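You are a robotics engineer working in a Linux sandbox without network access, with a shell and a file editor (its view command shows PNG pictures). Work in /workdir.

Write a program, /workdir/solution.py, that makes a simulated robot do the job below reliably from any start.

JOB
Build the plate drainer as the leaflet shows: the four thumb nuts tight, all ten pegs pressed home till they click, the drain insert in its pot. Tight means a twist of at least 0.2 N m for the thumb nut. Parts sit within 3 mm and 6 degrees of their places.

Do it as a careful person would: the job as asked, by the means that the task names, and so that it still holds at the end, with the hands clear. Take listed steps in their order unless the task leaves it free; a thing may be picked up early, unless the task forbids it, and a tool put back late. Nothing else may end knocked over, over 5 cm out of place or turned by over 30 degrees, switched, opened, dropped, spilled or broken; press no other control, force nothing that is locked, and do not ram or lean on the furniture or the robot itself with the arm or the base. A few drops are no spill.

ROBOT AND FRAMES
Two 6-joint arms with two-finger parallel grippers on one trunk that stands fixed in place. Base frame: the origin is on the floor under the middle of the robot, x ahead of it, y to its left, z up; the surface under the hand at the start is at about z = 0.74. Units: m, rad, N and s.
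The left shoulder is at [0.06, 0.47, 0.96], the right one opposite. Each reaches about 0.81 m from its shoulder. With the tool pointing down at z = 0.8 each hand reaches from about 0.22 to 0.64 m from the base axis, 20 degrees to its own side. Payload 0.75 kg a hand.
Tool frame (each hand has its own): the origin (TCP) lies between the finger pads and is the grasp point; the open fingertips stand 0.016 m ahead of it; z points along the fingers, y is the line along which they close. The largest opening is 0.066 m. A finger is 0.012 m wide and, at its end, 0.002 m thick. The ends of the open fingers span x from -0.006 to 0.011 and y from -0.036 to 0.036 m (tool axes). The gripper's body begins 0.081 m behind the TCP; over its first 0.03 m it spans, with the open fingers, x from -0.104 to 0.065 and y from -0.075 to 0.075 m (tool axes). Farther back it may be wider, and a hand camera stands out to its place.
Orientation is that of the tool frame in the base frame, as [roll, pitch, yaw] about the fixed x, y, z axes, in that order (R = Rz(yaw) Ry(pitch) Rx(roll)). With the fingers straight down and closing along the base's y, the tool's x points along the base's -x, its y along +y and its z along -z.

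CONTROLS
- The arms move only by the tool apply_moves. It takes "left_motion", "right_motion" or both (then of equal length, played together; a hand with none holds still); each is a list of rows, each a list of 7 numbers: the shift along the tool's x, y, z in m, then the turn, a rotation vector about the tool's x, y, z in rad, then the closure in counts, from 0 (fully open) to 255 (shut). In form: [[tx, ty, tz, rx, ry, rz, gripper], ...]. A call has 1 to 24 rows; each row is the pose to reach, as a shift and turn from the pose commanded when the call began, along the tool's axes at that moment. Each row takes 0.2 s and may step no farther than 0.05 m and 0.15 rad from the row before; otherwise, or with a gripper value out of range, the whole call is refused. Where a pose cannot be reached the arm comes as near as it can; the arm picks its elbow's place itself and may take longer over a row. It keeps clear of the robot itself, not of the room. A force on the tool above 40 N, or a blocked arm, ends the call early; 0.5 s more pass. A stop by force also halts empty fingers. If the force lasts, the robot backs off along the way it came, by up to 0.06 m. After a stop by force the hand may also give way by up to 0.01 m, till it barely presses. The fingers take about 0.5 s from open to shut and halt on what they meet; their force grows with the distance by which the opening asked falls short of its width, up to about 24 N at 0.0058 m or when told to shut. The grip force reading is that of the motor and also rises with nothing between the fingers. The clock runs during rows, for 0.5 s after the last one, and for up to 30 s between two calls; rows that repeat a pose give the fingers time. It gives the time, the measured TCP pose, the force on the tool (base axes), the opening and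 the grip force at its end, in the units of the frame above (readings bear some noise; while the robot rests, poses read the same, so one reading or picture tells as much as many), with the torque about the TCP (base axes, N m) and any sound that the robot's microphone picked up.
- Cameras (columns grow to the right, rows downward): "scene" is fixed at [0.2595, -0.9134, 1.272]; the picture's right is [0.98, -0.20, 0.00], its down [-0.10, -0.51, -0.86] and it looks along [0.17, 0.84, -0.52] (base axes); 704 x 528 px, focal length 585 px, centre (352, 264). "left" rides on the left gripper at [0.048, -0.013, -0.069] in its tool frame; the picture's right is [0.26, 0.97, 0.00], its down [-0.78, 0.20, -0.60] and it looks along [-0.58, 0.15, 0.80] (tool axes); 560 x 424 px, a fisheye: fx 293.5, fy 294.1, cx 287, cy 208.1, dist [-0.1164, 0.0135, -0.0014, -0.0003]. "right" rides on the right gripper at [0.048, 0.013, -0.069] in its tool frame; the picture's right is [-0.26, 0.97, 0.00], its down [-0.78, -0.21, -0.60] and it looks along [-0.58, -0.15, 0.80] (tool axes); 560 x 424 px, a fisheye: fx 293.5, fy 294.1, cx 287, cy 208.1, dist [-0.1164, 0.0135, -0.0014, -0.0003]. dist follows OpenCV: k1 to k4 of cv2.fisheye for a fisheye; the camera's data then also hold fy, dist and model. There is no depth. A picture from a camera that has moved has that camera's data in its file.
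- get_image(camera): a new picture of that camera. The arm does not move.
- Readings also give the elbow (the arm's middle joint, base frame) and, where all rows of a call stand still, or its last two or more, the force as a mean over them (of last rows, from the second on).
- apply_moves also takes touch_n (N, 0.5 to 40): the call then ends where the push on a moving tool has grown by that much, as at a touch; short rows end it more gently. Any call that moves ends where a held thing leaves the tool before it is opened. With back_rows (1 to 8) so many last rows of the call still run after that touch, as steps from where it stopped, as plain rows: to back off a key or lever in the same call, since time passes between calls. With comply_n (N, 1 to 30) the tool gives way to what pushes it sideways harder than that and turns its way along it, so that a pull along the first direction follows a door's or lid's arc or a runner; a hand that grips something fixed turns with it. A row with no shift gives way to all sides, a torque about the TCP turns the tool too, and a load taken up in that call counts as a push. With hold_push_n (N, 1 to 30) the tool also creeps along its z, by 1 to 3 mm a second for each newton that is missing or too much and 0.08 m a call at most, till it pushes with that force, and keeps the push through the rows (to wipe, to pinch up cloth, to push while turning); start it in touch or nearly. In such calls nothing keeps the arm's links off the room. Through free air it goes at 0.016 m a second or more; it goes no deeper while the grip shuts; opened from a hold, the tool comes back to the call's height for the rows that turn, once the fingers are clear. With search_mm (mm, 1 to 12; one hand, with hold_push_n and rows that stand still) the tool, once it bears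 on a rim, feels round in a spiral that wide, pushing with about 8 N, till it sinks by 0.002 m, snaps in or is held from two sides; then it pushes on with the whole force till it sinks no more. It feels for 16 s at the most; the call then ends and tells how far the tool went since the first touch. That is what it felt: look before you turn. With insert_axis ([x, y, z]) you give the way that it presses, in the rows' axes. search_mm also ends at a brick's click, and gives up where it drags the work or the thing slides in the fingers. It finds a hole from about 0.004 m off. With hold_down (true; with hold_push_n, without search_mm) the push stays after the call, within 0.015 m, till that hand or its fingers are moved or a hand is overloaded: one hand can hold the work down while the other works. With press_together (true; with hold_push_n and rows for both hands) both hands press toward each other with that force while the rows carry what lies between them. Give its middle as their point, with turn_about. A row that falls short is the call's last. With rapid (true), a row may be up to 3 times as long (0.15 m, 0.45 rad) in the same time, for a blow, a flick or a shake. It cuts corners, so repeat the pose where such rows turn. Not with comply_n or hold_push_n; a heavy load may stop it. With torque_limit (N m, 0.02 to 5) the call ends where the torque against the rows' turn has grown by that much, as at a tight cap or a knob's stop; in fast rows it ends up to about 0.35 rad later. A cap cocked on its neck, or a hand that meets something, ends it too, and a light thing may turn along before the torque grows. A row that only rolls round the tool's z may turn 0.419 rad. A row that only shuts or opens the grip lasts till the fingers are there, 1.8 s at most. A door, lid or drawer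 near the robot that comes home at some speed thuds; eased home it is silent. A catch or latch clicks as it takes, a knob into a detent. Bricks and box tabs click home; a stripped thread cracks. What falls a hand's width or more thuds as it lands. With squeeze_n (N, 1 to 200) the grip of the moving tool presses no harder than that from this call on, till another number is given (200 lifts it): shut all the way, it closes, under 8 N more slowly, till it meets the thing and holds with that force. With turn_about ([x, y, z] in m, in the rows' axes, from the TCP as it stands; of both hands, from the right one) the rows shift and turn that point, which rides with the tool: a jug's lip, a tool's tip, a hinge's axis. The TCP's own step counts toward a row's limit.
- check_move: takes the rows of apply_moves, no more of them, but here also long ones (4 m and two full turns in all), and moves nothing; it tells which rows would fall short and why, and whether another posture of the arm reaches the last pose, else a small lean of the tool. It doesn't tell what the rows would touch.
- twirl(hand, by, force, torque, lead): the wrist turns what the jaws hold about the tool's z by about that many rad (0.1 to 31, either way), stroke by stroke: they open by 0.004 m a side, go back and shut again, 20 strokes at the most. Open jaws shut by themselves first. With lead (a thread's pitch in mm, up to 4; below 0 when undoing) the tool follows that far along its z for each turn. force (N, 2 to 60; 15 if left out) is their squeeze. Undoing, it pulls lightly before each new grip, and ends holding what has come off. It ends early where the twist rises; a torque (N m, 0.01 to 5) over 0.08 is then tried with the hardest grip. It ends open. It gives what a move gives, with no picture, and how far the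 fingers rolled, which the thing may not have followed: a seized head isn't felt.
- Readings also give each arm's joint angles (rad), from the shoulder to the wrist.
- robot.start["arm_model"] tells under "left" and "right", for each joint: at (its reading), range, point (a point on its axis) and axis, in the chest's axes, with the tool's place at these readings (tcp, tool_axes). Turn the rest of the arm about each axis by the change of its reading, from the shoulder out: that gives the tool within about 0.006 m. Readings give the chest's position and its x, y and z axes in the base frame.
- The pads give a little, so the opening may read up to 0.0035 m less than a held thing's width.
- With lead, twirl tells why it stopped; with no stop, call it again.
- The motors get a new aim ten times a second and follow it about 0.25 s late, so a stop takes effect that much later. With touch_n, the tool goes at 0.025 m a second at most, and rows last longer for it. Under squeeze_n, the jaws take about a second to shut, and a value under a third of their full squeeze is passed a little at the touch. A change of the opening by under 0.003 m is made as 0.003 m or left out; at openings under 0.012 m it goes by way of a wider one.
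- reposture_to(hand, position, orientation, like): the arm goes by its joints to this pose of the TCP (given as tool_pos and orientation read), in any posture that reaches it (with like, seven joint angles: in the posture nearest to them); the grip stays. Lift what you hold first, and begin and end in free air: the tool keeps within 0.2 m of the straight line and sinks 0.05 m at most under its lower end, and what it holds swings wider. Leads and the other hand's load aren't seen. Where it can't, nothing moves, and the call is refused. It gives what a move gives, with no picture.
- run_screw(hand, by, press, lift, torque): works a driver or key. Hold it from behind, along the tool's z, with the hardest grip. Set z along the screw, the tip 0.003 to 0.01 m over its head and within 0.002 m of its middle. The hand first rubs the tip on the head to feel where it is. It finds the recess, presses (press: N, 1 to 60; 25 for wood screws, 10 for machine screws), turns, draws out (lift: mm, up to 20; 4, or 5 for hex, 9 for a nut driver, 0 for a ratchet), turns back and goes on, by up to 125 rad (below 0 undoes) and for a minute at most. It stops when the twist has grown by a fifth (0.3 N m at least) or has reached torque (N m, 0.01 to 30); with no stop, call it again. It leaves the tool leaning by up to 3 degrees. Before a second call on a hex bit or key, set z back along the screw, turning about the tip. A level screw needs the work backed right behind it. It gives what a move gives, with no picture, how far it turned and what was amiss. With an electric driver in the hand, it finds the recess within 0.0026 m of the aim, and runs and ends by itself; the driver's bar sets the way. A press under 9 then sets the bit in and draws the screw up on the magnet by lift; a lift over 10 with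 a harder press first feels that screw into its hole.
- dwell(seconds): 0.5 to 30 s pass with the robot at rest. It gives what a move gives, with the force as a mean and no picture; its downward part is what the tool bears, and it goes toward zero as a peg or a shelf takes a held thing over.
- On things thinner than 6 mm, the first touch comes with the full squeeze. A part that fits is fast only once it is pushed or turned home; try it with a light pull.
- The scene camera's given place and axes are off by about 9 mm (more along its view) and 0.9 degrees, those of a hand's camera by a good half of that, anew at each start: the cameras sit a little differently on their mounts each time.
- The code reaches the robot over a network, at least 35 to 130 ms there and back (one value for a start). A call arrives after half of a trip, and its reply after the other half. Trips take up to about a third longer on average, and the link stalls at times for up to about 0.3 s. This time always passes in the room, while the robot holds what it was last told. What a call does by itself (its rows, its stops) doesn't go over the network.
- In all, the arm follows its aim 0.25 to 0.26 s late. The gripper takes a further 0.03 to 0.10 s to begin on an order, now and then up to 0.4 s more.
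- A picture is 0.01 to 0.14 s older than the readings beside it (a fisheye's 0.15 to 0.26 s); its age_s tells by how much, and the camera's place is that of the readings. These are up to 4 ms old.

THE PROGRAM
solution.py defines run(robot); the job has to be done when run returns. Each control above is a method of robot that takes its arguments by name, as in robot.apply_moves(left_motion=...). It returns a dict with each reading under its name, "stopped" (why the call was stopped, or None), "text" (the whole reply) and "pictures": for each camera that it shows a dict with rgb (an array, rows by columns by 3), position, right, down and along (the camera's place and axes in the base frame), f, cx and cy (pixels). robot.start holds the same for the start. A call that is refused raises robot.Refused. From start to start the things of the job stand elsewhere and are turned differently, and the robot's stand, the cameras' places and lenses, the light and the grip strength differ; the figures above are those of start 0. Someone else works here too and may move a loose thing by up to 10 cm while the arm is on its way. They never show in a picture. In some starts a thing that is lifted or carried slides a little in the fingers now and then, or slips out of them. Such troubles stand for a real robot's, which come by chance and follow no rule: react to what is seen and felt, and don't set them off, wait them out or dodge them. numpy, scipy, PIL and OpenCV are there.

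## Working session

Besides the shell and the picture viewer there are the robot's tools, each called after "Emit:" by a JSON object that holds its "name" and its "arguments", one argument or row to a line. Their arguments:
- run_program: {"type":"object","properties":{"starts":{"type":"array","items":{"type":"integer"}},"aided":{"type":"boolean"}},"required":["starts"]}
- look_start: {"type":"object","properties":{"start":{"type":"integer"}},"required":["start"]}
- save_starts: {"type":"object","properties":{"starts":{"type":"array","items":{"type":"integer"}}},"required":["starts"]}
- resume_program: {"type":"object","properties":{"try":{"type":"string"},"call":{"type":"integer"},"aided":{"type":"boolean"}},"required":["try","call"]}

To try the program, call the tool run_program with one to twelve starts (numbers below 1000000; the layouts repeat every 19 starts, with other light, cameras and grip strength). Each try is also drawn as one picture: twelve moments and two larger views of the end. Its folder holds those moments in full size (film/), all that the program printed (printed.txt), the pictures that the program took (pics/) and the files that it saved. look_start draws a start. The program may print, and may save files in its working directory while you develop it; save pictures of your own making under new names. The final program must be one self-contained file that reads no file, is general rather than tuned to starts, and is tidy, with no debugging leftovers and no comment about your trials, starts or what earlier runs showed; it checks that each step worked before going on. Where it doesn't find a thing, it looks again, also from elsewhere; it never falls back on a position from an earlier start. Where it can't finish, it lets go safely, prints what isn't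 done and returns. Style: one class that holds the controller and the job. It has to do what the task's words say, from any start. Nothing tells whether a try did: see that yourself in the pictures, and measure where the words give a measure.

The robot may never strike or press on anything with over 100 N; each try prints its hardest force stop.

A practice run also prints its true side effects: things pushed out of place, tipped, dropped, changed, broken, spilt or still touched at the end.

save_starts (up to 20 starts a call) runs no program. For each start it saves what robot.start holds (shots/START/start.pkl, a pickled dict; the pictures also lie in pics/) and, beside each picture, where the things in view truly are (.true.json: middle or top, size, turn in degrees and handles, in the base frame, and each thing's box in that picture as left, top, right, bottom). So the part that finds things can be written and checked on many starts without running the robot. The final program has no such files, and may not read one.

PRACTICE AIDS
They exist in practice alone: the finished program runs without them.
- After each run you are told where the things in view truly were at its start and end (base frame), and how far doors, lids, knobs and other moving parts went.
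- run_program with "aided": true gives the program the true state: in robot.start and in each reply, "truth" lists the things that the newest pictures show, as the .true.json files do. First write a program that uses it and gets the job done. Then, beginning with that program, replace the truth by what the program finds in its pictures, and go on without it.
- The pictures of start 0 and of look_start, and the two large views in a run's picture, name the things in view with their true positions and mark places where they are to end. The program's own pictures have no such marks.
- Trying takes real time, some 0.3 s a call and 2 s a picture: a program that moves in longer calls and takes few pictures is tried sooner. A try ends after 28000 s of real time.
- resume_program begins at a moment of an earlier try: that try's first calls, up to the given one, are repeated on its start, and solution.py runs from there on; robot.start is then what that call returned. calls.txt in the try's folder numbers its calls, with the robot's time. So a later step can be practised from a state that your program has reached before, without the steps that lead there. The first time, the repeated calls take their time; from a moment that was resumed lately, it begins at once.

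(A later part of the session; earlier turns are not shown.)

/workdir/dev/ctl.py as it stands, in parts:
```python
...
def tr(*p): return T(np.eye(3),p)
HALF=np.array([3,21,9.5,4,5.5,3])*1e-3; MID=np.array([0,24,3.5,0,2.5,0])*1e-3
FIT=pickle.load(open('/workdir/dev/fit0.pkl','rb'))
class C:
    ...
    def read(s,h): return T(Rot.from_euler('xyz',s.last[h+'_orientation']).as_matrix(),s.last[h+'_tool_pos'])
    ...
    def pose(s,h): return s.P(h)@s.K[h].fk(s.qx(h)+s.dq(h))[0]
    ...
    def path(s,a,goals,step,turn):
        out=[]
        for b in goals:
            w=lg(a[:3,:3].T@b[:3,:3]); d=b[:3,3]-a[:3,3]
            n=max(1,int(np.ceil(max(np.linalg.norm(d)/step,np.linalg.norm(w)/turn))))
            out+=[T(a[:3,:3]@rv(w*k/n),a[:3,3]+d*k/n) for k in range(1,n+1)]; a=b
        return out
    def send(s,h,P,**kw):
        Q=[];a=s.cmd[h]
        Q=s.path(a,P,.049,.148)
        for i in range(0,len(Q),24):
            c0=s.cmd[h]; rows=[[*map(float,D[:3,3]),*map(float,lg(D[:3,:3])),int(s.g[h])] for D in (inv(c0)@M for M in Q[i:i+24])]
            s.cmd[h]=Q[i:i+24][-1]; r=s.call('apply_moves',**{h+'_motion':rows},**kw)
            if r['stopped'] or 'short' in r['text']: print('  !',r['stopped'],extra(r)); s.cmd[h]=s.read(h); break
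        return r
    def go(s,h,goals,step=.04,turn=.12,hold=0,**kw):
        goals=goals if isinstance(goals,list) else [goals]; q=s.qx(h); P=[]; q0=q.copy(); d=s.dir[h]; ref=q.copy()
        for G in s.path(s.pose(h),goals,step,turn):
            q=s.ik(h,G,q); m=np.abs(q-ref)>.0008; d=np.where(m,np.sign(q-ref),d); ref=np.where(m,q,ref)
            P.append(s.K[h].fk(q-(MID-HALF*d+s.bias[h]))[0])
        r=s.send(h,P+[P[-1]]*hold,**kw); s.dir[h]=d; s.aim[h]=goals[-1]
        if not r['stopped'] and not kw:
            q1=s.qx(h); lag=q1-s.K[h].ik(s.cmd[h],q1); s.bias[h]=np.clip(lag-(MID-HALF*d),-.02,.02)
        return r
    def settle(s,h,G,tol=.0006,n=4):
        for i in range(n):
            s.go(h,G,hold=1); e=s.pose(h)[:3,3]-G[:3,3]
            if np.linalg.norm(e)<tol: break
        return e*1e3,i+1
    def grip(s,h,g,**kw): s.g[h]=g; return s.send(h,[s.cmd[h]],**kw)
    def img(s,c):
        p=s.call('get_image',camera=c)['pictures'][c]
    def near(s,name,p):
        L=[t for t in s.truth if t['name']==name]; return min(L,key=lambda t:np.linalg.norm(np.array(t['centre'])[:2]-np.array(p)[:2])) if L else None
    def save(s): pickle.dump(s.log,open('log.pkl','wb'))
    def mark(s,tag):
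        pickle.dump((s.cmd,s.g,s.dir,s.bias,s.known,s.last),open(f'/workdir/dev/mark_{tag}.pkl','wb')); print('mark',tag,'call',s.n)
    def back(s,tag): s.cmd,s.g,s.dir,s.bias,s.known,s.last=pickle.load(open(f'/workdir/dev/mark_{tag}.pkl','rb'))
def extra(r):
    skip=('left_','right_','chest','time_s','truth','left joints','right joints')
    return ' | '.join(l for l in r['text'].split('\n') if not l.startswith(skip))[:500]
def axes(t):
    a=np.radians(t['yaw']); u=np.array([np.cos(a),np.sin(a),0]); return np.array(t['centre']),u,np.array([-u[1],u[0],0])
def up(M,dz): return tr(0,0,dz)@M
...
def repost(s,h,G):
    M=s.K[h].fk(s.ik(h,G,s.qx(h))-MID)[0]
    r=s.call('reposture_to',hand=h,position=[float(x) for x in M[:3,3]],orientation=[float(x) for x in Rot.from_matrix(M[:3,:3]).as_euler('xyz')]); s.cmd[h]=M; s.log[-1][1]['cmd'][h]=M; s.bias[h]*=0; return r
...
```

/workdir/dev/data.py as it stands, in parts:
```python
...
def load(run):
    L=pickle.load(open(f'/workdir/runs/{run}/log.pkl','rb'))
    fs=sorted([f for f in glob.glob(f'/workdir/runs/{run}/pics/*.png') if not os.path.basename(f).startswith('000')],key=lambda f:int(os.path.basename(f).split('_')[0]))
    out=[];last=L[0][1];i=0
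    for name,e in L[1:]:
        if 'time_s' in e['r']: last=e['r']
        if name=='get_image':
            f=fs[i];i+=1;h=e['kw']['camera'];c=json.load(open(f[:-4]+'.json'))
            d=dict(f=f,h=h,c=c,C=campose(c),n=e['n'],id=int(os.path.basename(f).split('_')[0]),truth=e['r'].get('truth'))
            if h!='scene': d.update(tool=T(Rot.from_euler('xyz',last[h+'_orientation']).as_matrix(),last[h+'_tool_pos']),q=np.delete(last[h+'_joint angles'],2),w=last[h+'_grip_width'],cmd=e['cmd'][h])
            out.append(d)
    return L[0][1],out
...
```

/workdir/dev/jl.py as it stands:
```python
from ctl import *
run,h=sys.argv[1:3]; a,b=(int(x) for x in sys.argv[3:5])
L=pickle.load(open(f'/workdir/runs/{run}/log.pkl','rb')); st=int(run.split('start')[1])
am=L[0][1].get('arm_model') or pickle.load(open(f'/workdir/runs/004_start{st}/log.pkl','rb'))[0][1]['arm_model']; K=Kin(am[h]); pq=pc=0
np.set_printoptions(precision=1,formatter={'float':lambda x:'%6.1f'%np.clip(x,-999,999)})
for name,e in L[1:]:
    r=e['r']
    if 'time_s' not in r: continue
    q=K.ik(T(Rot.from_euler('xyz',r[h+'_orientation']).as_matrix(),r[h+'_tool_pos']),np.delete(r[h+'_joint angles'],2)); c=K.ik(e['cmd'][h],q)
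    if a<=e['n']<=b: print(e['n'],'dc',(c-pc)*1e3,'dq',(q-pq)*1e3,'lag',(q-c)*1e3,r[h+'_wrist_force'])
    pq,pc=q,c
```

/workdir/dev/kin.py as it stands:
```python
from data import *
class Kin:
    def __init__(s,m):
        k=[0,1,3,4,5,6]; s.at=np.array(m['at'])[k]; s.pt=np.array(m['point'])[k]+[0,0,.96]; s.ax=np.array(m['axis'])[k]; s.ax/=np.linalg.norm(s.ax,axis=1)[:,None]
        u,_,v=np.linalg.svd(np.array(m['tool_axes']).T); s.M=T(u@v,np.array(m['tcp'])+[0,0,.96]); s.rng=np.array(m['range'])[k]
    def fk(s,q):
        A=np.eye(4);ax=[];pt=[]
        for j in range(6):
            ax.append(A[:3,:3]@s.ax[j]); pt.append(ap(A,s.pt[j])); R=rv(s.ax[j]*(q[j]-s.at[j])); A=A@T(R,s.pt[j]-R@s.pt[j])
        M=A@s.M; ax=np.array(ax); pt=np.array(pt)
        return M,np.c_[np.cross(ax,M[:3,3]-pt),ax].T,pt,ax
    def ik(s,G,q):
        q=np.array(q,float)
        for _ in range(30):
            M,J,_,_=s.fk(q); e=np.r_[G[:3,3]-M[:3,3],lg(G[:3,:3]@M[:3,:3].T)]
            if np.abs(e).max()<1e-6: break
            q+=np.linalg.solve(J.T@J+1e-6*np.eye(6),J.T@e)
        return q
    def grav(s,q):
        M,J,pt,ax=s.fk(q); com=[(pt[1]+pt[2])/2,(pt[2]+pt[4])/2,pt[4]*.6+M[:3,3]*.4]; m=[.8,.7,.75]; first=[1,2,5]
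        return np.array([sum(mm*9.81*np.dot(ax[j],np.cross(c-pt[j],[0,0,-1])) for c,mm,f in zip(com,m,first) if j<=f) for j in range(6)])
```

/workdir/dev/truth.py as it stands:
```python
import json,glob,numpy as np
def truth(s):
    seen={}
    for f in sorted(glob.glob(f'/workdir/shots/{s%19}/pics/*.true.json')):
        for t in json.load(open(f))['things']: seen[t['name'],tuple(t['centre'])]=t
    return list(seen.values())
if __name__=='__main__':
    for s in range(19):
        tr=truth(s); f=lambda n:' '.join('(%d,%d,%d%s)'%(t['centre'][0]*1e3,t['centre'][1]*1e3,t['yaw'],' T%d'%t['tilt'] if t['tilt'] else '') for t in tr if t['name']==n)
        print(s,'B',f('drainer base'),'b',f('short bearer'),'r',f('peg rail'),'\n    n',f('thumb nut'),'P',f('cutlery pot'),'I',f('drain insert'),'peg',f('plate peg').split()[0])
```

```bash
cd /workdir; python3 - <<'E'
s=open('dev/ctl.py').read()
s=s.replace("s.bias[h]=np.clip(lag-(MID-HALF*d),-.02,.02)","s.bias[h]+=.5*(np.abs(q1-q0)>.004)*(np.clip(lag-(MID-HALF*d),-.02,.02)-s.bias[h])")
s=s.replace("m=np.abs(q-ref)>.0008","m=np.abs(q-ref)>[.001,.0015,.003,.003,.003,.003]")
s=s.replace("def settle(s,h,G,tol=.0006,n=4)","def settle(s,h,G,tol=.001,n=3)")
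s=s.replace("HALF=np.array([3,21,9.5,4,5.5,3])*1e-3; MID=np.array([0,24,3.5,0,2.5,0])*1e-3","HALF=np.array([2,20,9,3.3,4.5,2.5])*1e-3; MID=np.array([0,25,3.5,0,1,0])*1e-3")
s=s.replace("print('  !',r['stopped'],extra(r)); s.cmd[h]=s.read(h); break","print('  !',extra(r)); s.cmd[h]=s.read(h); break")
open('dev/ctl.py','w').write(s)
E
cat > dev/ex1.py <<'E'
from ctl import *
from truth import truth
TR=truth(13); f=lambda n:[t for t in TR if t['name']==n]
c,u,v=axes(f('drainer base')[0]); ang=lambda d:np.arctan2(d[1],d[0])
def bar(b,h,t,goal,gyaw,pyaw,tilt,half,off=(0,0,0),pt=0):
    name=t['name']; p=np.array(t['centre']); G=T(ori(pyaw,tilt+pt),p); G[:3,3]-=G[:3,2]*.007
    b.g[h]=50; b.go(h,[up(G,.12),G@tr(0,0,-.05)],hold=1); b.img(h); b.settle(h,G@tr(0,0,-.025)); b.go(h,G,step=.01,hold=1); print('at',(b.pose(h)[:3,3]-G[:3,3])*1e3)
    r=b.grip(h,255); b.go(h,up(G,.08),hold=1); b.img(h)
    t=b.near(name,p); print('held',r[h+'_grip_width'],t['centre'],t['yaw'],t['tilt'],b.pose(h)[:3,3]*1e3)
    G=T(ori(gyaw,tilt),[goal[0],goal[1],.789+half+.03]); G[:3,3]-=G[:3,2]*.007; b.go(h,[up(G,.02),G],hold=1); b.img(h)
    G=up(G,-.025)
    for i in range(3):
        e=b.settle(h,G); b.img(h); t=b.near(name,goal); d=np.array(t['centre'])-[goal[0],goal[1],.789+half+.005]-off; dy=(np.radians(t['yaw'])-gyaw+np.pi/2)%np.pi-np.pi/2
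        print('over',e,d*1e3,np.degrees(dy),t['tilt'])
        if np.abs(d[:2]).max()<.001 and abs(dy)<.009: break
        G=T(rv([0,0,-dy])@G[:3,:3],b.pose(h)[:3,3]-d)
    t0=b.last['time_s']; r=b.send(h,[b.cmd[h]]*2,hold_push_n=6,search_mm=4,insert_axis=[float(x) for x in b.cmd[h][:3,:3].T@[0,0,-1]]); print('search',r['time_s']-t0,extra(r),r[h+'_wrist_force'])
    b.img(h); t=b.near(name,goal); print('placed',t['centre'],t['yaw'],t['tilt'],goal*1e3)
    b.cmd[h]=b.read(h)
    b.grip(h,60); b.go(h,up(b.pose(h),.08),hold=1); b.repost(h,b.pose(h)); b.img(h); t=b.near(name,goal); print('left',t['centre'],t['yaw'],t['tilt'])
E
cat > solution.py <<'E'
import sys; sys.path.insert(0,'/workdir/dev')
from ex1 import *
def run(robot):
    b=C(robot,13)
    try: job(b)
    finally: b.save()
def job(b):
    h='left'
    B=sorted(f('short bearer'),key=lambda t:t['tilt']); R=sorted(f('peg rail'),key=lambda t:t['centre'][1])
    b.repost('right',T(ori(0),[.35,-.4,1.0])); b.repost(h,T(ori(-1.5),[.3,.15,.95]))
    bar(b,h,B[0],c-.14*u,ang(v),np.radians(B[0]['yaw']-180),0,.008,(.0015,.0015,0))
    b.mark('a')
    b.go(h,T(ori(.5),[.38,.43,.9]),hold=1); b.img(h); b.go(h,T(ori(-1),[.36,.45,.87]),hold=1); b.img(h); b.img('scene')
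E
```

```text
(no output)
```

Emit:
{"name": "run_program", "arguments": {
  "starts": [13],
  "aided": true
}}

```text
start 13: the program ran to its end; ended at 46 s after 34 calls; force stops 0; side effects: none; picture: runs/009_start13/film.png
truly, at the start (base frame, m): drainer base middle [0.463, -0.013, 0.764], turned -94.0 degrees; short bearer middle [0.306, 0.195, 0.758], turned 68.0 degrees; peg rail middle [0.425, 0.297, 0.759], turned 4.0 degrees; short bearer middle [0.386, 0.434, 0.753], turned -151.0 degrees; peg rail middle [0.42, 0.362, 0.759], turned 4.0 degrees; cutlery pot middle [0.54, -0.271, 0.79], turned 106.0 degrees; drain insert middle [0.618, -0.358, 0.794], turned -56.0 degrees; thumb nut middle [0.355, -0.434, 0.747], turned -122.0 degrees; thumb nut middle [0.266, -0.293, 0.747], turned 28.0 degrees; thumb nut middle [0.271, -0.118, 0.747], turned 19.0 degrees; thumb nut middle [0.474, -0.425, 0.747], turned 155.0 degrees; plate peg middle [0.375, -0.229, 0.792], turned -90.0 degrees; plate peg middle [0.375, -0.267, 0.792], turned -90.0 degrees; plate peg middle [0.375, -0.305, 0.792], turned -90.0 degrees; plate peg middle [0.375, -0.343, 0.792], turned -90.0 degrees; plate peg middle [0.375, -0.381, 0.792], turned -90.0 degrees
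truly, at the end (base frame, m): drainer base middle [0.463, -0.013, 0.764], turned -94.0 degrees; short bearer middle [0.475, 0.107, 0.759], turned 177.0 degrees; peg rail middle [0.431, 0.296, 0.759], turned 6.0 degrees; short bearer middle [0.387, 0.433, 0.748], turned -150.0 degrees; peg rail middle [0.424, 0.361, 0.759], turned 6.0 degrees; cutlery pot middle [0.54, -0.271, 0.79], turned 106.0 degrees; drain insert middle [0.618, -0.358, 0.794], turned -56.0 degrees; thumb nut middle [0.355, -0.434, 0.747], turned -122.0 degrees; thumb nut middle [0.266, -0.293, 0.747], turned 28.0 degrees; thumb nut middle [0.271, -0.118, 0.747], turned 19.0 degrees; thumb nut middle [0.474, -0.425, 0.747], turned 155.0 degrees; plate peg middle [0.375, -0.229, 0.792], turned -90.0 degrees; plate peg middle [0.375, -0.267, 0.792], turned -90.0 degrees; plate peg middle [0.375, -0.305, 0.792], turned -90.0 degrees; plate peg middle [0.375, -0.343, 0.792], turned -90.0 degrees; plate peg middle [0.375, -0.381, 0.792], turned -90.0 degrees
at [0.   0.98 2.07]
held 0.025 [0.306, 0.194, 0.837] 68.0 0 [306.56 194.06 845.14]
over (array([ 0.28,  0.76, -0.89]), 3) [-0.27 -0.16 -2.  ] 1.0000000000000395 1
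over (array([ 0.96,  1.46, -1.  ]), 3) [ 0.73  1.84 -1.  ] -0.9999999999999887 1
over (array([ 2.12, -0.25,  3.12]), 3) [ 1.73 -0.16  3.  ] 1.0000000000000395 1
search 12.3 the left tool went since the first touch: [-0.0085, -0.003, -0.0009] [9.1, -10.1, 10.1]
placed [0.474, 0.118, 0.797] 176.0 1 [472.77 126.66 764.  ]
left [0.475, 0.107, 0.759] 177.0 90
mark a call 29
```

```bash
cd /workdir; python3 dev/sheet.py 009_start13 $(ls runs/009_start13/pics | grep png | tail -6 | cut -d_ -f1) -c 3 -s 0.9 -g 0.8
```

```text
(no output)
```

View /workdir/v/s.png

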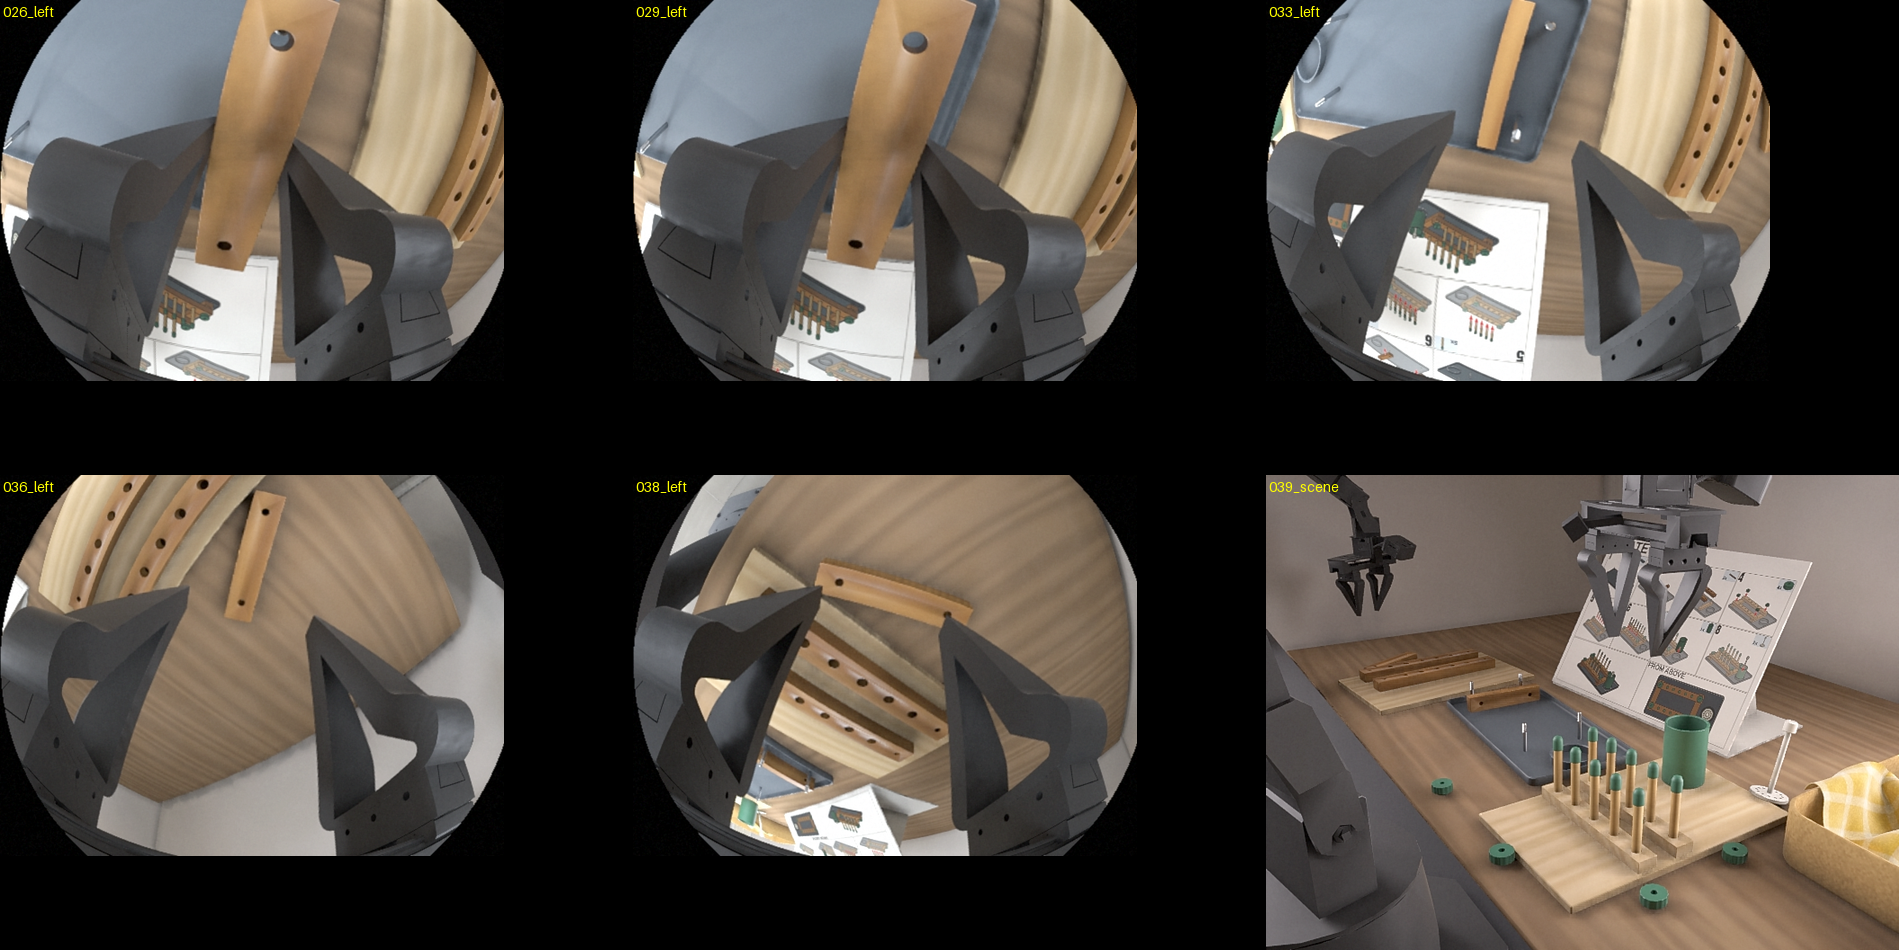

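```bash
cd /workdir/dev; python3 jl.py 009_start13 left 3 25
```

```text
3 dc [ -89.3  162.8  319.5   -4.3 -458.4 -542.3] dq [ -86.2  124.7  320.0   -7.1 -457.1 -532.9] lag [   3.9    0.4   -1.1   -0.6    3.8    9.5] [1.9, -1.3, 3.4]
5 dc [  -1.2   63.1    9.3    8.1  -71.5   -3.2] dq [  -3.5   65.1    5.3    8.3  -69.2  -10.2] lag [   1.6    2.5   -5.0   -0.4    6.1    2.5] [0.8, -2.1, 4.3]
6 dc [   3.8   65.1    5.4   -9.5  -70.2    7.2] dq [   1.3   57.0   11.5  -10.9  -70.8   10.0] lag [  -1.0   -5.6    1.1   -1.8    5.5    5.4] [-1.3, 2.8, 11.3]
7 dc [  -0.0   -0.0   -0.0   -0.0    0.0    0.0] dq [   3.8    0.6   -0.6    1.5    1.8   -1.3] lag [   2.8   -5.0    0.5   -0.4    7.3    4.1] [-4.8, 3.5, 13.5]
8 dc [  -3.4 -228.5  -59.7   10.6  240.6   -9.2] dq [  -1.9 -184.4  -45.2    3.6  226.9   -7.1] lag [   4.3   39.0   15.0   -7.4   -6.3    6.1] [0.2, 0.6, -6.2]
10 dc [-145.2  557.6 -856.9    2.9  350.2  999.0] dq [-146.1  520.9 -869.6    5.9  359.9  999.0] lag [   3.5    2.4    2.3   -4.5    3.3   -1.7] [1.8, -0.6, 3.0]
12 dc [  -0.3   33.7   18.3   -0.6  -55.8    1.7] dq [  -1.3   37.9   11.2   -0.0  -49.1    0.8] lag [   2.5    6.6   -4.8   -3.9   10.0   -2.5] [1.7, -1.5, 2.5]
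13 dc [  -0.0  -43.0    2.4    0.0   -3.2   -0.0] dq [  -1.4    0.4   11.0    3.0  -11.0    0.5] lag [   1.1   50.1    3.8   -0.9    2.1   -2.1] [7.6, -5.2, -4.3]
14 dc [   4.0   -0.0  -21.1   -6.6   11.4    0.0] dq [   1.4   -3.5   -8.8   -6.2    7.8    1.7] lag [  -1.5   46.6   16.1   -0.4   -1.4   -0.4] [6.4, -5.1, -4.4]
16 dc [  -6.0   -2.3   19.7    1.0    0.3  -24.4] dq [  -3.6   -1.0    7.8    0.8   -1.7  -20.9] lag [   0.8   47.9    4.1   -0.6   -3.3    3.1] [10.9, -8.7, -4.1]
17 dc [   4.0   -0.0  -20.4   -0.0   -0.0    1.0] dq [  -0.8   -0.0   -6.1    0.4    3.3   -4.0] lag [  -4.0   47.9   18.4   -0.2   -0.0   -1.8] [-0.6, 0.6, -4.0]
18 dc [   0.0    0.0    0.7    0.0    0.0    5.0] dq [  -0.1   -0.5   -2.3    1.1    0.8   -2.5] lag [  -4.1   47.4   15.4    0.9    0.8   -9.4] [-0.9, 0.4, -4.2]
20 dc [   0.3    1.6   -3.0    0.0    1.4   17.7] dq [  -0.1    0.7   -6.1    0.1    3.2   17.9] lag [  -4.5   46.5   12.4    1.0    2.6   -9.2] [2.6, -3.0, -3.7]
21 dc [   0.0    0.0   21.3    0.0   -9.0    4.1] dq [   1.1   -2.4   17.3    0.2  -14.8    8.1] lag [  -3.3   44.1    8.3    1.1   -3.2   -5.1] [11.7, -9.7, -3.2]
22 dc [  -0.0   -0.0  -23.3    0.0   13.7    0.0] dq [   0.1    1.0  -24.5    0.5   20.8   -0.1] lag [  -3.3   45.0    7.1    1.6    3.9   -5.3] [-3.0, 3.0, -4.2]
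24 dc [  -0.0   -0.0    0.0   -0.0   -0.0    0.0] dq [  17.6  -18.0   66.0   -3.7 -106.5   11.1] lag [  14.3   27.0   73.0   -2.1 -102.6    5.7] [9.1, -10.1, 10.1]
```

```bash
cd /workdir; python3 - <<'E'
s=open('dev/ex1.py').read()
a=s.index("    t0=b.last['time_s']")
s=s[:a]+"    return G\n"
s=s.replace("G[:3,2]*.007","G[:3,2]*.011").replace("range(3):","range(1):")
open('dev/ex1.py','w').write(s)
E
cat > solution.py <<'E'
import sys; sys.path.insert(0,'/workdir/dev')
from ex1 import *
def run(robot):
    b=C(robot,13)
    try: job(b)
    finally: b.save()
def job(b):
    h='left'; rng=np.random.default_rng(0)
    B=sorted(f('short bearer'),key=lambda t:t['tilt']); R=sorted(f('peg rail'),key=lambda t:t['centre'][1])
    b.repost('right',T(ori(0),[.35,-.4,1.0])); b.repost(h,T(ori(-1.5),[.3,.15,.95]))
    G=bar(b,h,B[0],c-.14*u,ang(v),np.radians(B[0]['yaw']-180),0,.008)
    b.mark('a'); G[:3,:3]=ori(ang(v)); F=open('peck.txt','w')
    for k in range(50):
        A=tr(*rng.uniform(-.002,.002,2),0)@G
        b.go(h,[up(A,.008),up(A,.008),up(A,-.003)],step=.005,hold=1); p=b.pose(h); e0=(p[:3,3]-G[:3,3])*1e3
        r=b.go(h,up(A,-.010),step=.004,hold=1); p1=b.pose(h); e=(p1[:3,3]-G[:3,3])*1e3
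        print(k,(A-G)[:2,3]*1e3,e0,e,'yaw %.1f %.1f'%(lg(p[:3,:3]@G[:3,:3].T)[2]*1e3,lg(p1[:3,:3]@G[:3,:3].T)[2]*1e3),r[h+'_wrist_force'],file=F)
        if k%10==0: b.img(h); print(b.near('short bearer',G[:3,3])['centre'],b.near('drainer base',G[:3,3])['centre'],file=F)
        b.bias[h][1]=0
    F.close()
E
```

```text
(no output)
```

Emit:
{"name": "run_program", "arguments": {
  "starts": [13],
  "aided": true
}}

```text
start 13: the program ran to its end; ended at 189 s after 121 calls; force stops 0; side effects: drainer bearer0 is still touched; picture: runs/010_start13/film.png
truly, at the start (base frame, m): drainer base middle [0.463, -0.013, 0.764], turned -94.0 degrees; short bearer middle [0.306, 0.195, 0.758], turned 68.0 degrees; peg rail middle [0.425, 0.297, 0.759], turned 4.0 degrees; short bearer middle [0.386, 0.434, 0.753], turned -151.0 degrees; peg rail middle [0.42, 0.362, 0.759], turned 4.0 degrees; cutlery pot middle [0.54, -0.271, 0.79], turned 106.0 degrees; drain insert middle [0.618, -0.358, 0.794], turned -56.0 degrees; thumb nut middle [0.355, -0.434, 0.747], turned -122.0 degrees; thumb nut middle [0.266, -0.293, 0.747], turned 28.0 degrees; thumb nut middle [0.271, -0.118, 0.747], turned 19.0 degrees; thumb nut middle [0.474, -0.425, 0.747], turned 155.0 degrees; plate peg middle [0.375, -0.229, 0.792], turned -90.0 degrees; plate peg middle [0.375, -0.267, 0.792], turned -90.0 degrees; plate peg middle [0.375, -0.305, 0.792], turned -90.0 degrees; plate peg middle [0.375, -0.343, 0.792], turned -90.0 degrees; plate peg middle [0.375, -0.381, 0.792], turned -90.0 degrees
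truly, at the end (base frame, m): drainer base middle [0.463, -0.013, 0.764], turned -94.0 degrees; short bearer middle [0.476, 0.128, 0.797], turned 176.0 degrees; peg rail middle [0.425, 0.297, 0.759], turned 4.0 degrees; short bearer middle [0.386, 0.434, 0.753], turned -151.0 degrees; peg rail middle [0.42, 0.362, 0.759], turned 4.0 degrees; cutlery pot middle [0.54, -0.271, 0.79], turned 106.0 degrees; drain insert middle [0.618, -0.358, 0.794], turned -56.0 degrees; thumb nut middle [0.355, -0.434, 0.747], turned -122.0 degrees; thumb nut middle [0.266, -0.293, 0.747], turned 28.0 degrees; thumb nut middle [0.271, -0.118, 0.747], turned 19.0 degrees; thumb nut middle [0.474, -0.425, 0.747], turned 155.0 degrees; plate peg middle [0.375, -0.229, 0.792], turned -90.0 degrees; plate peg middle [0.375, -0.267, 0.792], turned -90.0 degrees; plate peg middle [0.375, -0.305, 0.792], turned -90.0 degrees; plate peg middle [0.375, -0.343, 0.792], turned -90.0 degrees; plate peg middle [0.375, -0.381, 0.792], turned -90.0 degrees
at [ 0.4  -0.41  0.27]
held 0.025 [0.306, 0.195, 0.84] 68.0 0 [306.56 193.58 850.88]
over (array([-2.12,  0.66, -4.  ]), 3) [-2.77  1.34 -3.  ] 0.0 1
mark a call 16
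```

```bash
cd /workdir; cat runs/010_start13/peck.txt
```

```text
0 [ 0.55 -0.92] [-0.38 -0.36 -4.09] [ 1.   -1.58 -4.76] yaw 3.6 3.7 [3.3, -2.5, 13.8]
[0.474, 0.125, 0.797] [0.463, -0.013, 0.764]
1 [-1.84 -1.93] [-3.2  -3.28 -4.05] [-1.9  -3.58 -4.64] yaw -4.3 0.7 [-7.0, 3.8, 9.6]
2 [1.25 1.65] [ 3.04  0.85 -2.55] [ 3.25  0.75 -4.74] yaw -3.3 -1.3 [-1.1, 1.3, 10.6]
3 [0.43 0.92] [ 0.94  0.05 -2.34] [ 1.84 -0.76 -5.02] yaw -1.3 -1.2 [-2.3, 1.2, 11.8]
4 [0.17 1.74] [ 1.85  2.45 -2.56] [ 0.04  1.53 -9.88] yaw 1.7 1.7 [2.9, -1.3, 2.0]
5 [ 1.26 -1.99] [ 0.4  -3.66 -2.07] [ 2.1  -3.37 -4.85] yaw 0.6 -1.3 [-0.2, -1.4, 10.9]
6 [ 1.43 -1.87] [ 3.51 -0.56 -4.48] [ 5.12 -2.06 -5.03] yaw 2.6 2.7 [1.2, 1.7, 14.4]
7 [ 0.92 -1.3 ] [ 0.72 -1.46 -4.16] [ 1.31 -1.97 -5.15] yaw 3.7 -1.3 [-1.7, 2.6, 10.6]
8 [1.45 0.17] [ 3.02  0.75 -2.88] [ 3.73  0.25 -5.26] yaw -1.4 3.7 [6.6, -3.3, 16.8]
9 [-0.8  -0.31] [-2.06 -0.36 -4.96] [ 0.51 -1.58 -5.24] yaw 3.7 2.7 [-9.6, 8.6, 7.2]
10 [-1.89 -1.5 ] [-1.69 -0.68 -4.07] [-1.58 -0.78 -5.25] yaw -3.4 -3.3 [-6.6, 6.1, 8.9]
[0.471, 0.126, 0.797] [0.463, -0.013, 0.764]
11 [0.68 0.59] [ 1.04  0.75 -3.07] [ 1.04  1.04 -5.86] yaw 2.7 2.7 [3.0, -2.3, 15.3]
12 [ 0.46 -0.47] [-0.48 -1.26 -4.06] [ 0.52 -1.97 -5.35] yaw 0.7 0.7 [0.6, -1.1, 9.8]
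13 [1.99 1.92] [ 3.95  2.36 -2.76] [ 4.45  1.26 -5.24] yaw 0.7 -6.3 [2.3, 0.4, 11.9]
14 [0.74 0.6 ] [ 0.72 -1.65 -2.36] [ 1.22 -1.86 -5.64] yaw 0.7 -1.3 [3.3, -4.9, 14.8]
15 [ 0.75 -0.44] [ 1.43  0.54 -4.08] [ 1.13  0.94 -5.98] yaw 3.6 3.6 [-2.5, 3.4, 11.2]
16 [-1.46  0.89] [-0.46  1.43 -3.95] [ -0.96   1.62 -10.26] yaw 2.7 -3.3 [3.5, -1.0, 2.9]
17 [ 0.1  -0.76] [ 0.02 -2.05 -2.27] [ 0.4  -2.17 -5.66] yaw 3.6 2.7 [0.1, -0.7, 10.0]
18 [-0.06  1.56] [ 1.54  1.85 -2.86] [ 2.24  1.44 -5.44] yaw -3.3 -1.3 [3.2, -1.2, 12.7]
19 [ 1.74 -0.57] [ 1.92 -0.95 -3.07] [ 2.42 -1.26 -5.56] yaw 2.6 2.7 [2.5, -0.7, 13.6]
20 [ 0.29 -0.71] [-0.48 -1.57 -3.95] [ 1.71 -3.17 -5.52] yaw 2.7 1.7 [-7.8, 6.5, 5.0]
[0.475, 0.123, 0.797] [0.463, -0.013, 0.764]
21 [ 0.38 -0.65] [ 0.43  0.15 -3.07] [ 1.52 -0.86 -5.66] yaw 0.6 0.7 [3.4, -1.7, 11.1]
22 [-0.43  1.56] [-0.66  0.44 -3.35] [ 0.34 -0.16 -5.64] yaw 1.7 0.7 [1.3, -2.2, 11.9]
23 [-1.09  0.49] [-0.27 -0.36 -2.86] [ 0.04 -0.27 -5.83] yaw 0.7 0.8 [4.5, -2.7, 13.2]
24 [-1.66  1.33] [-1.46  0.44 -3.06] [ -1.07   1.42 -10.78] yaw -1.3 0.7 [0.3, 0.8, 3.3]
25 [ 1.15 -1.04] [ 0.72 -0.86 -3.97] [ 1.51 -1.36 -5.67] yaw -3.4 0.6 [-2.7, 1.9, 10.1]
26 [ 1.51 -1.77] [ 1.   -2.06 -3.78] [ 1.71 -2.47 -5.77] yaw -0.4 0.6 [3.6, -3.0, 14.1]
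27 [-0.66 -1.4 ] [-1.3  -2.98 -3.95] [-0.1  -3.38 -5.93] yaw 0.7 5.7 [1.7, -3.5, 13.3]
28 [-0.2   1.19] [ 0.44  2.05 -3.38] [ 0.53  1.13 -9.08] yaw 1.6 0.6 [1.7, -0.7, 4.1]
29 [-1.08 -1.79] [-0.7  -3.27 -2.75] [-0.4  -2.98 -5.75] yaw -3.3 -1.3 [2.2, -3.2, 11.9]
30 [-0.38 -1.21] [ 0.33 -1.06 -2.74] [ 2.41 -3.37 -5.73] yaw 1.7 0.7 [-9.5, 9.5, 5.4]
[0.475, 0.123, 0.797] [0.463, -0.013, 0.764]
31 [-1.64  0.32] [-1.98 -0.68 -3.66] [-0.69 -1.38 -5.94] yaw 0.7 0.7 [1.3, -0.8, 10.4]
32 [-0.81  0.69] [-0.36  1.04 -3.37] [ -0.17   1.13 -10.98] yaw -1.3 0.7 [0.1, 0.6, 2.1]
33 [-1.2   1.77] [-1.76  0.74 -2.96] [-0.67  0.03 -5.85] yaw 2.7 1.7 [1.2, -1.6, 10.6]
34 [-0.54 -1.58] [-0.29 -2.37 -3.05] [ 0.31 -2.97 -5.84] yaw -1.3 -1.3 [-8.7, 7.5, 6.7]
35 [0.52 1.71] [-0.65  2.95 -5.71] [  0.24   1.33 -10.79] yaw -1.5 3.7 [-3.5, 3.1, 2.9]
36 [-0.24  1.82] [ 0.03  0.24 -3.46] [ 0.93 -0.36 -5.85] yaw -1.3 -1.3 [2.0, -1.7, 10.8]
37 [-0.  -0.3] [ 0.21 -2.87 -2.84] [ 0.51 -2.97 -5.94] yaw -3.3 0.7 [-8.2, 4.3, 11.2]
38 [0.48 1.98] [ 1.65  2.75 -2.87] [ 2.45  2.15 -5.85] yaw -0.4 -1.3 [4.4, -1.0, 13.5]
39 [ 1.8  -0.16] [ 2.33 -0.16 -3.26] [ 3.03 -0.56 -5.95] yaw -3.3 -1.3 [3.2, -1.0, 12.0]
40 [ 1.03 -0.01] [ 0.62 -1.46 -3.26] [ 1.72 -1.96 -5.84] yaw 2.7 1.7 [4.7, -5.0, 11.9]
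[0.474, 0.125, 0.797] [0.463, -0.013, 0.764]
41 [0.12 1.14] [ 0.64  2.25 -3.  ] [ 1.73  1.14 -5.97] yaw -4.5 -3.3 [-1.7, 2.2, 9.4]
42 [-0.34  0.94] [ 0.42 -0.77 -3.25] [ 1.32 -1.18 -5.94] yaw -3.3 -1.3 [-1.2, 0.9, 10.7]
43 [0.84 1.73] [ 2.44  0.55 -3.05] [ 2.45  0.85 -6.14] yaw -1.3 -1.3 [2.9, -2.2, 13.8]
44 [-1.54  0.92] [-1.88 -0.37 -3.06] [-0.87 -0.97 -6.04] yaw 3.7 3.7 [1.6, -2.4, 11.0]
45 [1.71 1.87] [ 2.25  1.96 -3.97] [ 2.85  1.45 -6.26] yaw 3.7 2.7 [2.3, 1.3, 11.1]
46 [-1.94  1.45] [-2.57  0.33 -4.16] [-1.27 -0.57 -5.94] yaw 3.7 3.7 [1.1, -1.9, 11.0]
47 [1.92 1.83] [ 2.96  2.06 -4.36] [ 3.16  1.66 -5.95] yaw -3.3 -1.3 [-7.9, 7.5, 6.8]
48 [-1.4   1.89] [-1.77  1.14 -4.19] [-0.16  0.83 -8.45] yaw -1.4 -3.3 [1.3, -2.1, 6.7]
49 [1.56 1.29] [ 3.15  2.76 -2.98] [ 3.34  1.25 -6.26] yaw 0.6 0.7 [2.5, -0.7, 10.9]
```

```bash
cd /workdir; cat > solution.py <<'E'
import sys; sys.path.insert(0,'/workdir/dev')
from ex1 import *
def run(robot):
    b=C(robot,13); b.back('a')
    try: job(b)
    finally: b.save()
def job(b):
    h='left'; rng=np.random.default_rng(0); F=open('peck.txt','w')
    G=b.aim[h]; t=b.near('short bearer',c-.14*u) or {'centre':[0,0,0]}
    b.img(h); t=b.near('short bearer',c-.14*u); G=b.pose(h); G[:3,:3]=ori(ang(v)); G[:3,3]+=np.r_[(c-.14*u)[:2],.797]-t['centre']
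    for k in range(30):
        a=rng.uniform(0,7); A=tr(.002*np.cos(a),.002*np.sin(a),0)@G; mode=k%5
        b.go(h,[up(A,.012),up(A,.012),up(A,.003),up(A,-.002)],step=.004,hold=1); p=b.pose(h); e0=(p[:3,3]-G[:3,3])*1e3; f0=b.last[h+'_wrist_force']
        c0=b.cmd[h]; P=[]
        for i in range(1,25):
            r=[.004,.007,.004,.007,.01][mode]*min(i/20,1,(24-i)/2); w=i*2*np.pi/5.6
            if mode in(0,1,4): P.append(c0@tr(0,0,-.2)@T(rv([r*np.cos(w)/.2,r*np.sin(w)/.2,0]),[0,0,0])@tr(0,0,.2))
            else: P.append(tr(r*np.cos(w),r*np.sin(w),0)@c0)
        b.send(h,P); e1=(b.pose(h)[:3,3]-G[:3,3])*1e3; f1=b.last[h+'_wrist_force']
        b.send(h,[up(c0,-.005)]*2); e=(b.pose(h)[:3,3]-G[:3,3])*1e3
        print(k,mode,e0,f0,e1,f1,e,'IN' if e[2]<-5 else '',file=F)
        if k%10==9: b.img(h); print(b.near('short bearer',G[:3,3])['centre'],b.near('drainer base',G[:3,3])['centre'],file=F)
    F.close()
E
```

```text
(no output)
```

Emit:
{"name": "resume_program", "arguments": {
  "try": "010_start13",
  "call": 16,
  "aided": true
}}

```text
start 13: the program ran to its end; ended at 302 s after 94 calls; force stops 0; side effects: drainer bearer0 is still touched; picture: runs/011_start13/film.png
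truly, at the start (base frame, m): drainer base middle [0.463, -0.013, 0.764], turned -94.0 degrees; short bearer middle [0.306, 0.195, 0.758], turned 68.0 degrees; peg rail middle [0.425, 0.297, 0.759], turned 4.0 degrees; short bearer middle [0.386, 0.434, 0.753], turned -151.0 degrees; peg rail middle [0.42, 0.362, 0.759], turned 4.0 degrees; cutlery pot middle [0.54, -0.271, 0.79], turned 106.0 degrees; drain insert middle [0.618, -0.358, 0.794], turned -56.0 degrees; thumb nut middle [0.355, -0.434, 0.747], turned -122.0 degrees; thumb nut middle [0.266, -0.293, 0.747], turned 28.0 degrees; thumb nut middle [0.271, -0.118, 0.747], turned 19.0 degrees; thumb nut middle [0.474, -0.425, 0.747], turned 155.0 degrees; plate peg middle [0.375, -0.229, 0.792], turned -90.0 degrees; plate peg middle [0.375, -0.267, 0.792], turned -90.0 degrees; plate peg middle [0.375, -0.305, 0.792], turned -90.0 degrees; plate peg middle [0.375, -0.343, 0.792], turned -90.0 degrees; plate peg middle [0.375, -0.381, 0.792], turned -90.0 degrees
truly, at the end (base frame, m): drainer base middle [0.462, -0.012, 0.764], turned -93.0 degrees; short bearer middle [0.471, 0.125, 0.797], turned 176.0 degrees; peg rail middle [0.425, 0.297, 0.759], turned 4.0 degrees; short bearer middle [0.386, 0.434, 0.753], turned -151.0 degrees; peg rail middle [0.42, 0.362, 0.759], turned 4.0 degrees; cutlery pot middle [0.54, -0.271, 0.79], turned 106.0 degrees; drain insert middle [0.618, -0.358, 0.794], turned -56.0 degrees; thumb nut middle [0.355, -0.434, 0.747], turned -122.0 degrees; thumb nut middle [0.266, -0.293, 0.747], turned 28.0 degrees; thumb nut middle [0.271, -0.118, 0.747], turned 19.0 degrees; thumb nut middle [0.474, -0.425, 0.747], turned 155.0 degrees; plate peg middle [0.375, -0.229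, 0.792], turned -90.0 degrees; plate peg middle [0.375, -0.267, 0.792], turned -90.0 degrees; plate peg middle [0.375, -0.305, 0.792], turned -90.0 degrees; plate peg middle [0.375, -0.343, 0.792], turned -90.0 degrees; plate peg middle [0.375, -0.381, 0.792], turned -90.0 degrees
```

```bash
cd /workdir; sort -k2,2 -s runs/011*/peck.txt; head -20 runs/010_start13/calls.txt | cut -c1-150
```

```text
0 0 [-1.29 -2.17  0.43] [-1.9, 1.6, 10.9] [ 1.01 -3.67 -0.02] [-1.1, 1.2, 7.4] [ 1.01 -3.67 -0.12] 
5 0 [ 1.02  0.23 -2.09] [-1.9, 0.9, 10.0] [ 0.01 -0.48 -8.6 ] [-3.3, 1.4, 2.2] [  0.11  -0.48 -10.4 ] IN
10 0 [ 1.22 -0.57 -3.97] [1.5, -0.5, 6.1] [ 2.42 -1.47 -4.15] [-2.1, 0.9, 6.8] [ 2.52 -1.47 -4.15] 
15 0 [ 1.46  3.45 -2.88] [2.0, -0.9, 2.1] [ 0.55  2.84 -6.18] [-2.1, 1.0, 1.9] [ 0.25  3.34 -8.7 ] IN
20 0 [ 1.65  2.44 -3.69] [1.2, -0.9, 3.6] [ 1.15  3.74 -7.02] [-8.2, 6.7, 0.8] [ 1.45  3.65 -7.12] IN
25 0 [-0.16  0.24  0.04] [1.2, -1.3, 3.5] [-0.66  0.24 -5.26] [-1.5, 1.1, 0.3] [-0.86  0.43 -5.46] IN
[0.471, 0.125, 0.797] [0.462, -0.012, 0.764]
[0.469, 0.126, 0.797] [0.462, -0.011, 0.764]
[0.475, 0.129, 0.791] [0.466, -0.013, 0.764]
1 1 [-0.95  2.63 -5.89] [-1.7, 1.0, 3.1] [ 0.76  4.24 -8.99] [0.2, -0.3, 1.8] [ 0.95  3.93 -9.59] IN
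6 1 [-0.6  -1.48 -1.88] [4.0, -3.1, 12.6] [ 0.21 -0.98 -8.17] [1.3, -0.1, 1.6] [ 0.12 -0.38 -9.48] IN
11 1 [ 1.73  2.34 -3.9 ] [1.6, -0.5, 5.2] [ 1.65  3.95 -9.04] [-7.1, 6.5, 0.9] [  2.34   3.55 -12.84] IN
16 1 [ 1.72 -0.37 -2.77] [1.6, -2.2, 3.0] [ 1.83  1.24 -6.51] [-6.3, 6.5, 0.4] [ 1.83  2.04 -8.72] IN
21 1 [ 1.13  1.63 -1.28] [2.5, -0.8, 2.9] [-0.57  1.53 -6.31] [-4.7, 3.7, 1.3] [-0.67  1.83 -7.11] IN
26 1 [ 2.14  2.35 -2.09] [1.0, -0.1, 2.5] [ 1.35  1.95 -4.89] [-1.9, 1.3, 1.2] [ 1.55  2.14 -6.59] IN
2 2 [ 1.33 -0.55 -0.17] [0.4, -0.1, 10.4] [ 2.61 -2.06 -0.56] [8.3, -6.6, 14.3] [ 2.82 -2.16 -0.94] 
7 2 [ 0.7  -1.18 -5.41] [0.2, -0.6, 2.9] [ -0.51  -0.19 -11.56] [4.7, -2.3, 1.5] [ -0.11  -0.29 -12.65] IN
12 2 [ 1.31  0.23 -4.01] [2.3, -1.2, 4.8] [ 1.91 -0.57 -4.61] [9.6, -8.4, 11.3] [ 2.01 -0.67 -4.7 ] 
17 2 [-1.7  -1.59 -1.97] [2.6, -1.2, 2.7] [-2.02 -2.5  -5.9 ] [6.5, -5.0, 6.1] [-1.82 -2.5  -6.28] IN
22 2 [-0.6  -2.08 -2.07] [2.8, -1.1, 3.1] [-1.12 -1.69 -7.22] [5.4, -4.0, 3.4] [-0.71 -1.99 -7.6 ] IN
27 2 [ 1.73  0.83 -0.96] [2.8, -0.7, 1.9] [ 1.91  0.13 -5.9 ] [10.5, -8.3, 7.6] [ 2.01  0.02 -5.98] IN
3 3 [ 2.74  0.75 -0.77] [1.6, -0.9, 13.1] [  1.74   3.34 -15.06] [8.8, -7.0, 0.7] [  2.33   2.74 -15.25] IN
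8 3 [-2.79 -2.18 -2.57] [-0.9, 1.7, 10.4] [-2.51 -1.59 -9.92] [9.3, -7.6, 7.2] [ -2.3   -1.59 -10.01] IN
13 3 [ 0.83  0.95 -4.61] [0.0, 0.7, 4.2] [ -0.26   4.04 -15.68] [7.5, -6.2, 0.6] [  0.04   3.83 -17.27] IN
18 3 [-0.45  1.55 -1.48] [1.5, -1.0, 4.1] [ -0.75   4.44 -12.45] [10.2, -8.0, 0.3] [ -0.65   4.04 -12.84] IN
23 3 [-0.99 -1.77 -2.68] [-0.5, 0.3, 2.6] [ 1.72 -0.66 -7.7 ] [11.0, -8.4, 7.9] [ 1.72 -0.67 -7.69] IN
28 3 [-1.4  -3.07 -2.18] [1.5, -1.7, 2.9] [ 0.59 -3.87 -6.28] [12.8, -10.9, 8.2] [ 0.6  -3.87 -6.48] IN
4 4 [ 2.01 -2.27 -1.05] [2.0, -1.1, 10.6] [ 2.53 -1.66 -7.27] [-1.9, 3.0, 1.4] [ 2.12 -1.27 -8.98] IN
9 4 [ 2.24  0.55 -2.86] [2.3, -1.9, 5.0] [ 3.16  2.46 -8.69] [-1.8, 2.6, 0.8] [ 2.76  2.45 -9.59] IN
14 4 [-1.09 -1.07 -4.2 ] [-0.5, 0.0, 4.0] [-0.79 -1.97 -5.29] [0.0, -0.2, 2.4] [-0.29 -1.97 -5.48] IN
19 4 [-1.98 -0.68 -0.75] [2.4, -2.0, 3.9] [-4.48 -0.98 -5.28] [-1.6, 1.7, 0.9] [-3.78 -1.08 -6.57] IN
24 4 [-1.   -2.48 -2.49] [3.4, -1.5, 3.5] [-3.1  -2.38 -6.41] [-3.2, 3.8, 1.2] [-2.31 -2.29 -7.4 ] IN
29 4 [-0.39 -1.37 -3.09] [0.7, -0.1, 3.4] [-1.4  -1.98 -6.48] [-5.0, 2.6, 1.0] [-1.29 -1.88 -6.49] IN
1 1.3 s reposture_to
2 3.2 s reposture_to
3 5.4 s apply_moves
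4 5.5 s get_image
5 6.4 s apply_moves
6 7.4 s apply_moves
7 8.8 s apply_moves
8 10.3 s apply_moves
9 11.7 s apply_moves
10 11.7 s get_image
11 15.9 s apply_moves
12 15.9 s get_image
13 16.9 s apply_moves
14 17.9 s apply_moves
15 18.8 s apply_moves
16 18.9 s get_image
17 21.2 s apply_moves
18 22.4 s apply_moves
19 22.4 s get_image
20 24.8 s apply_moves
```

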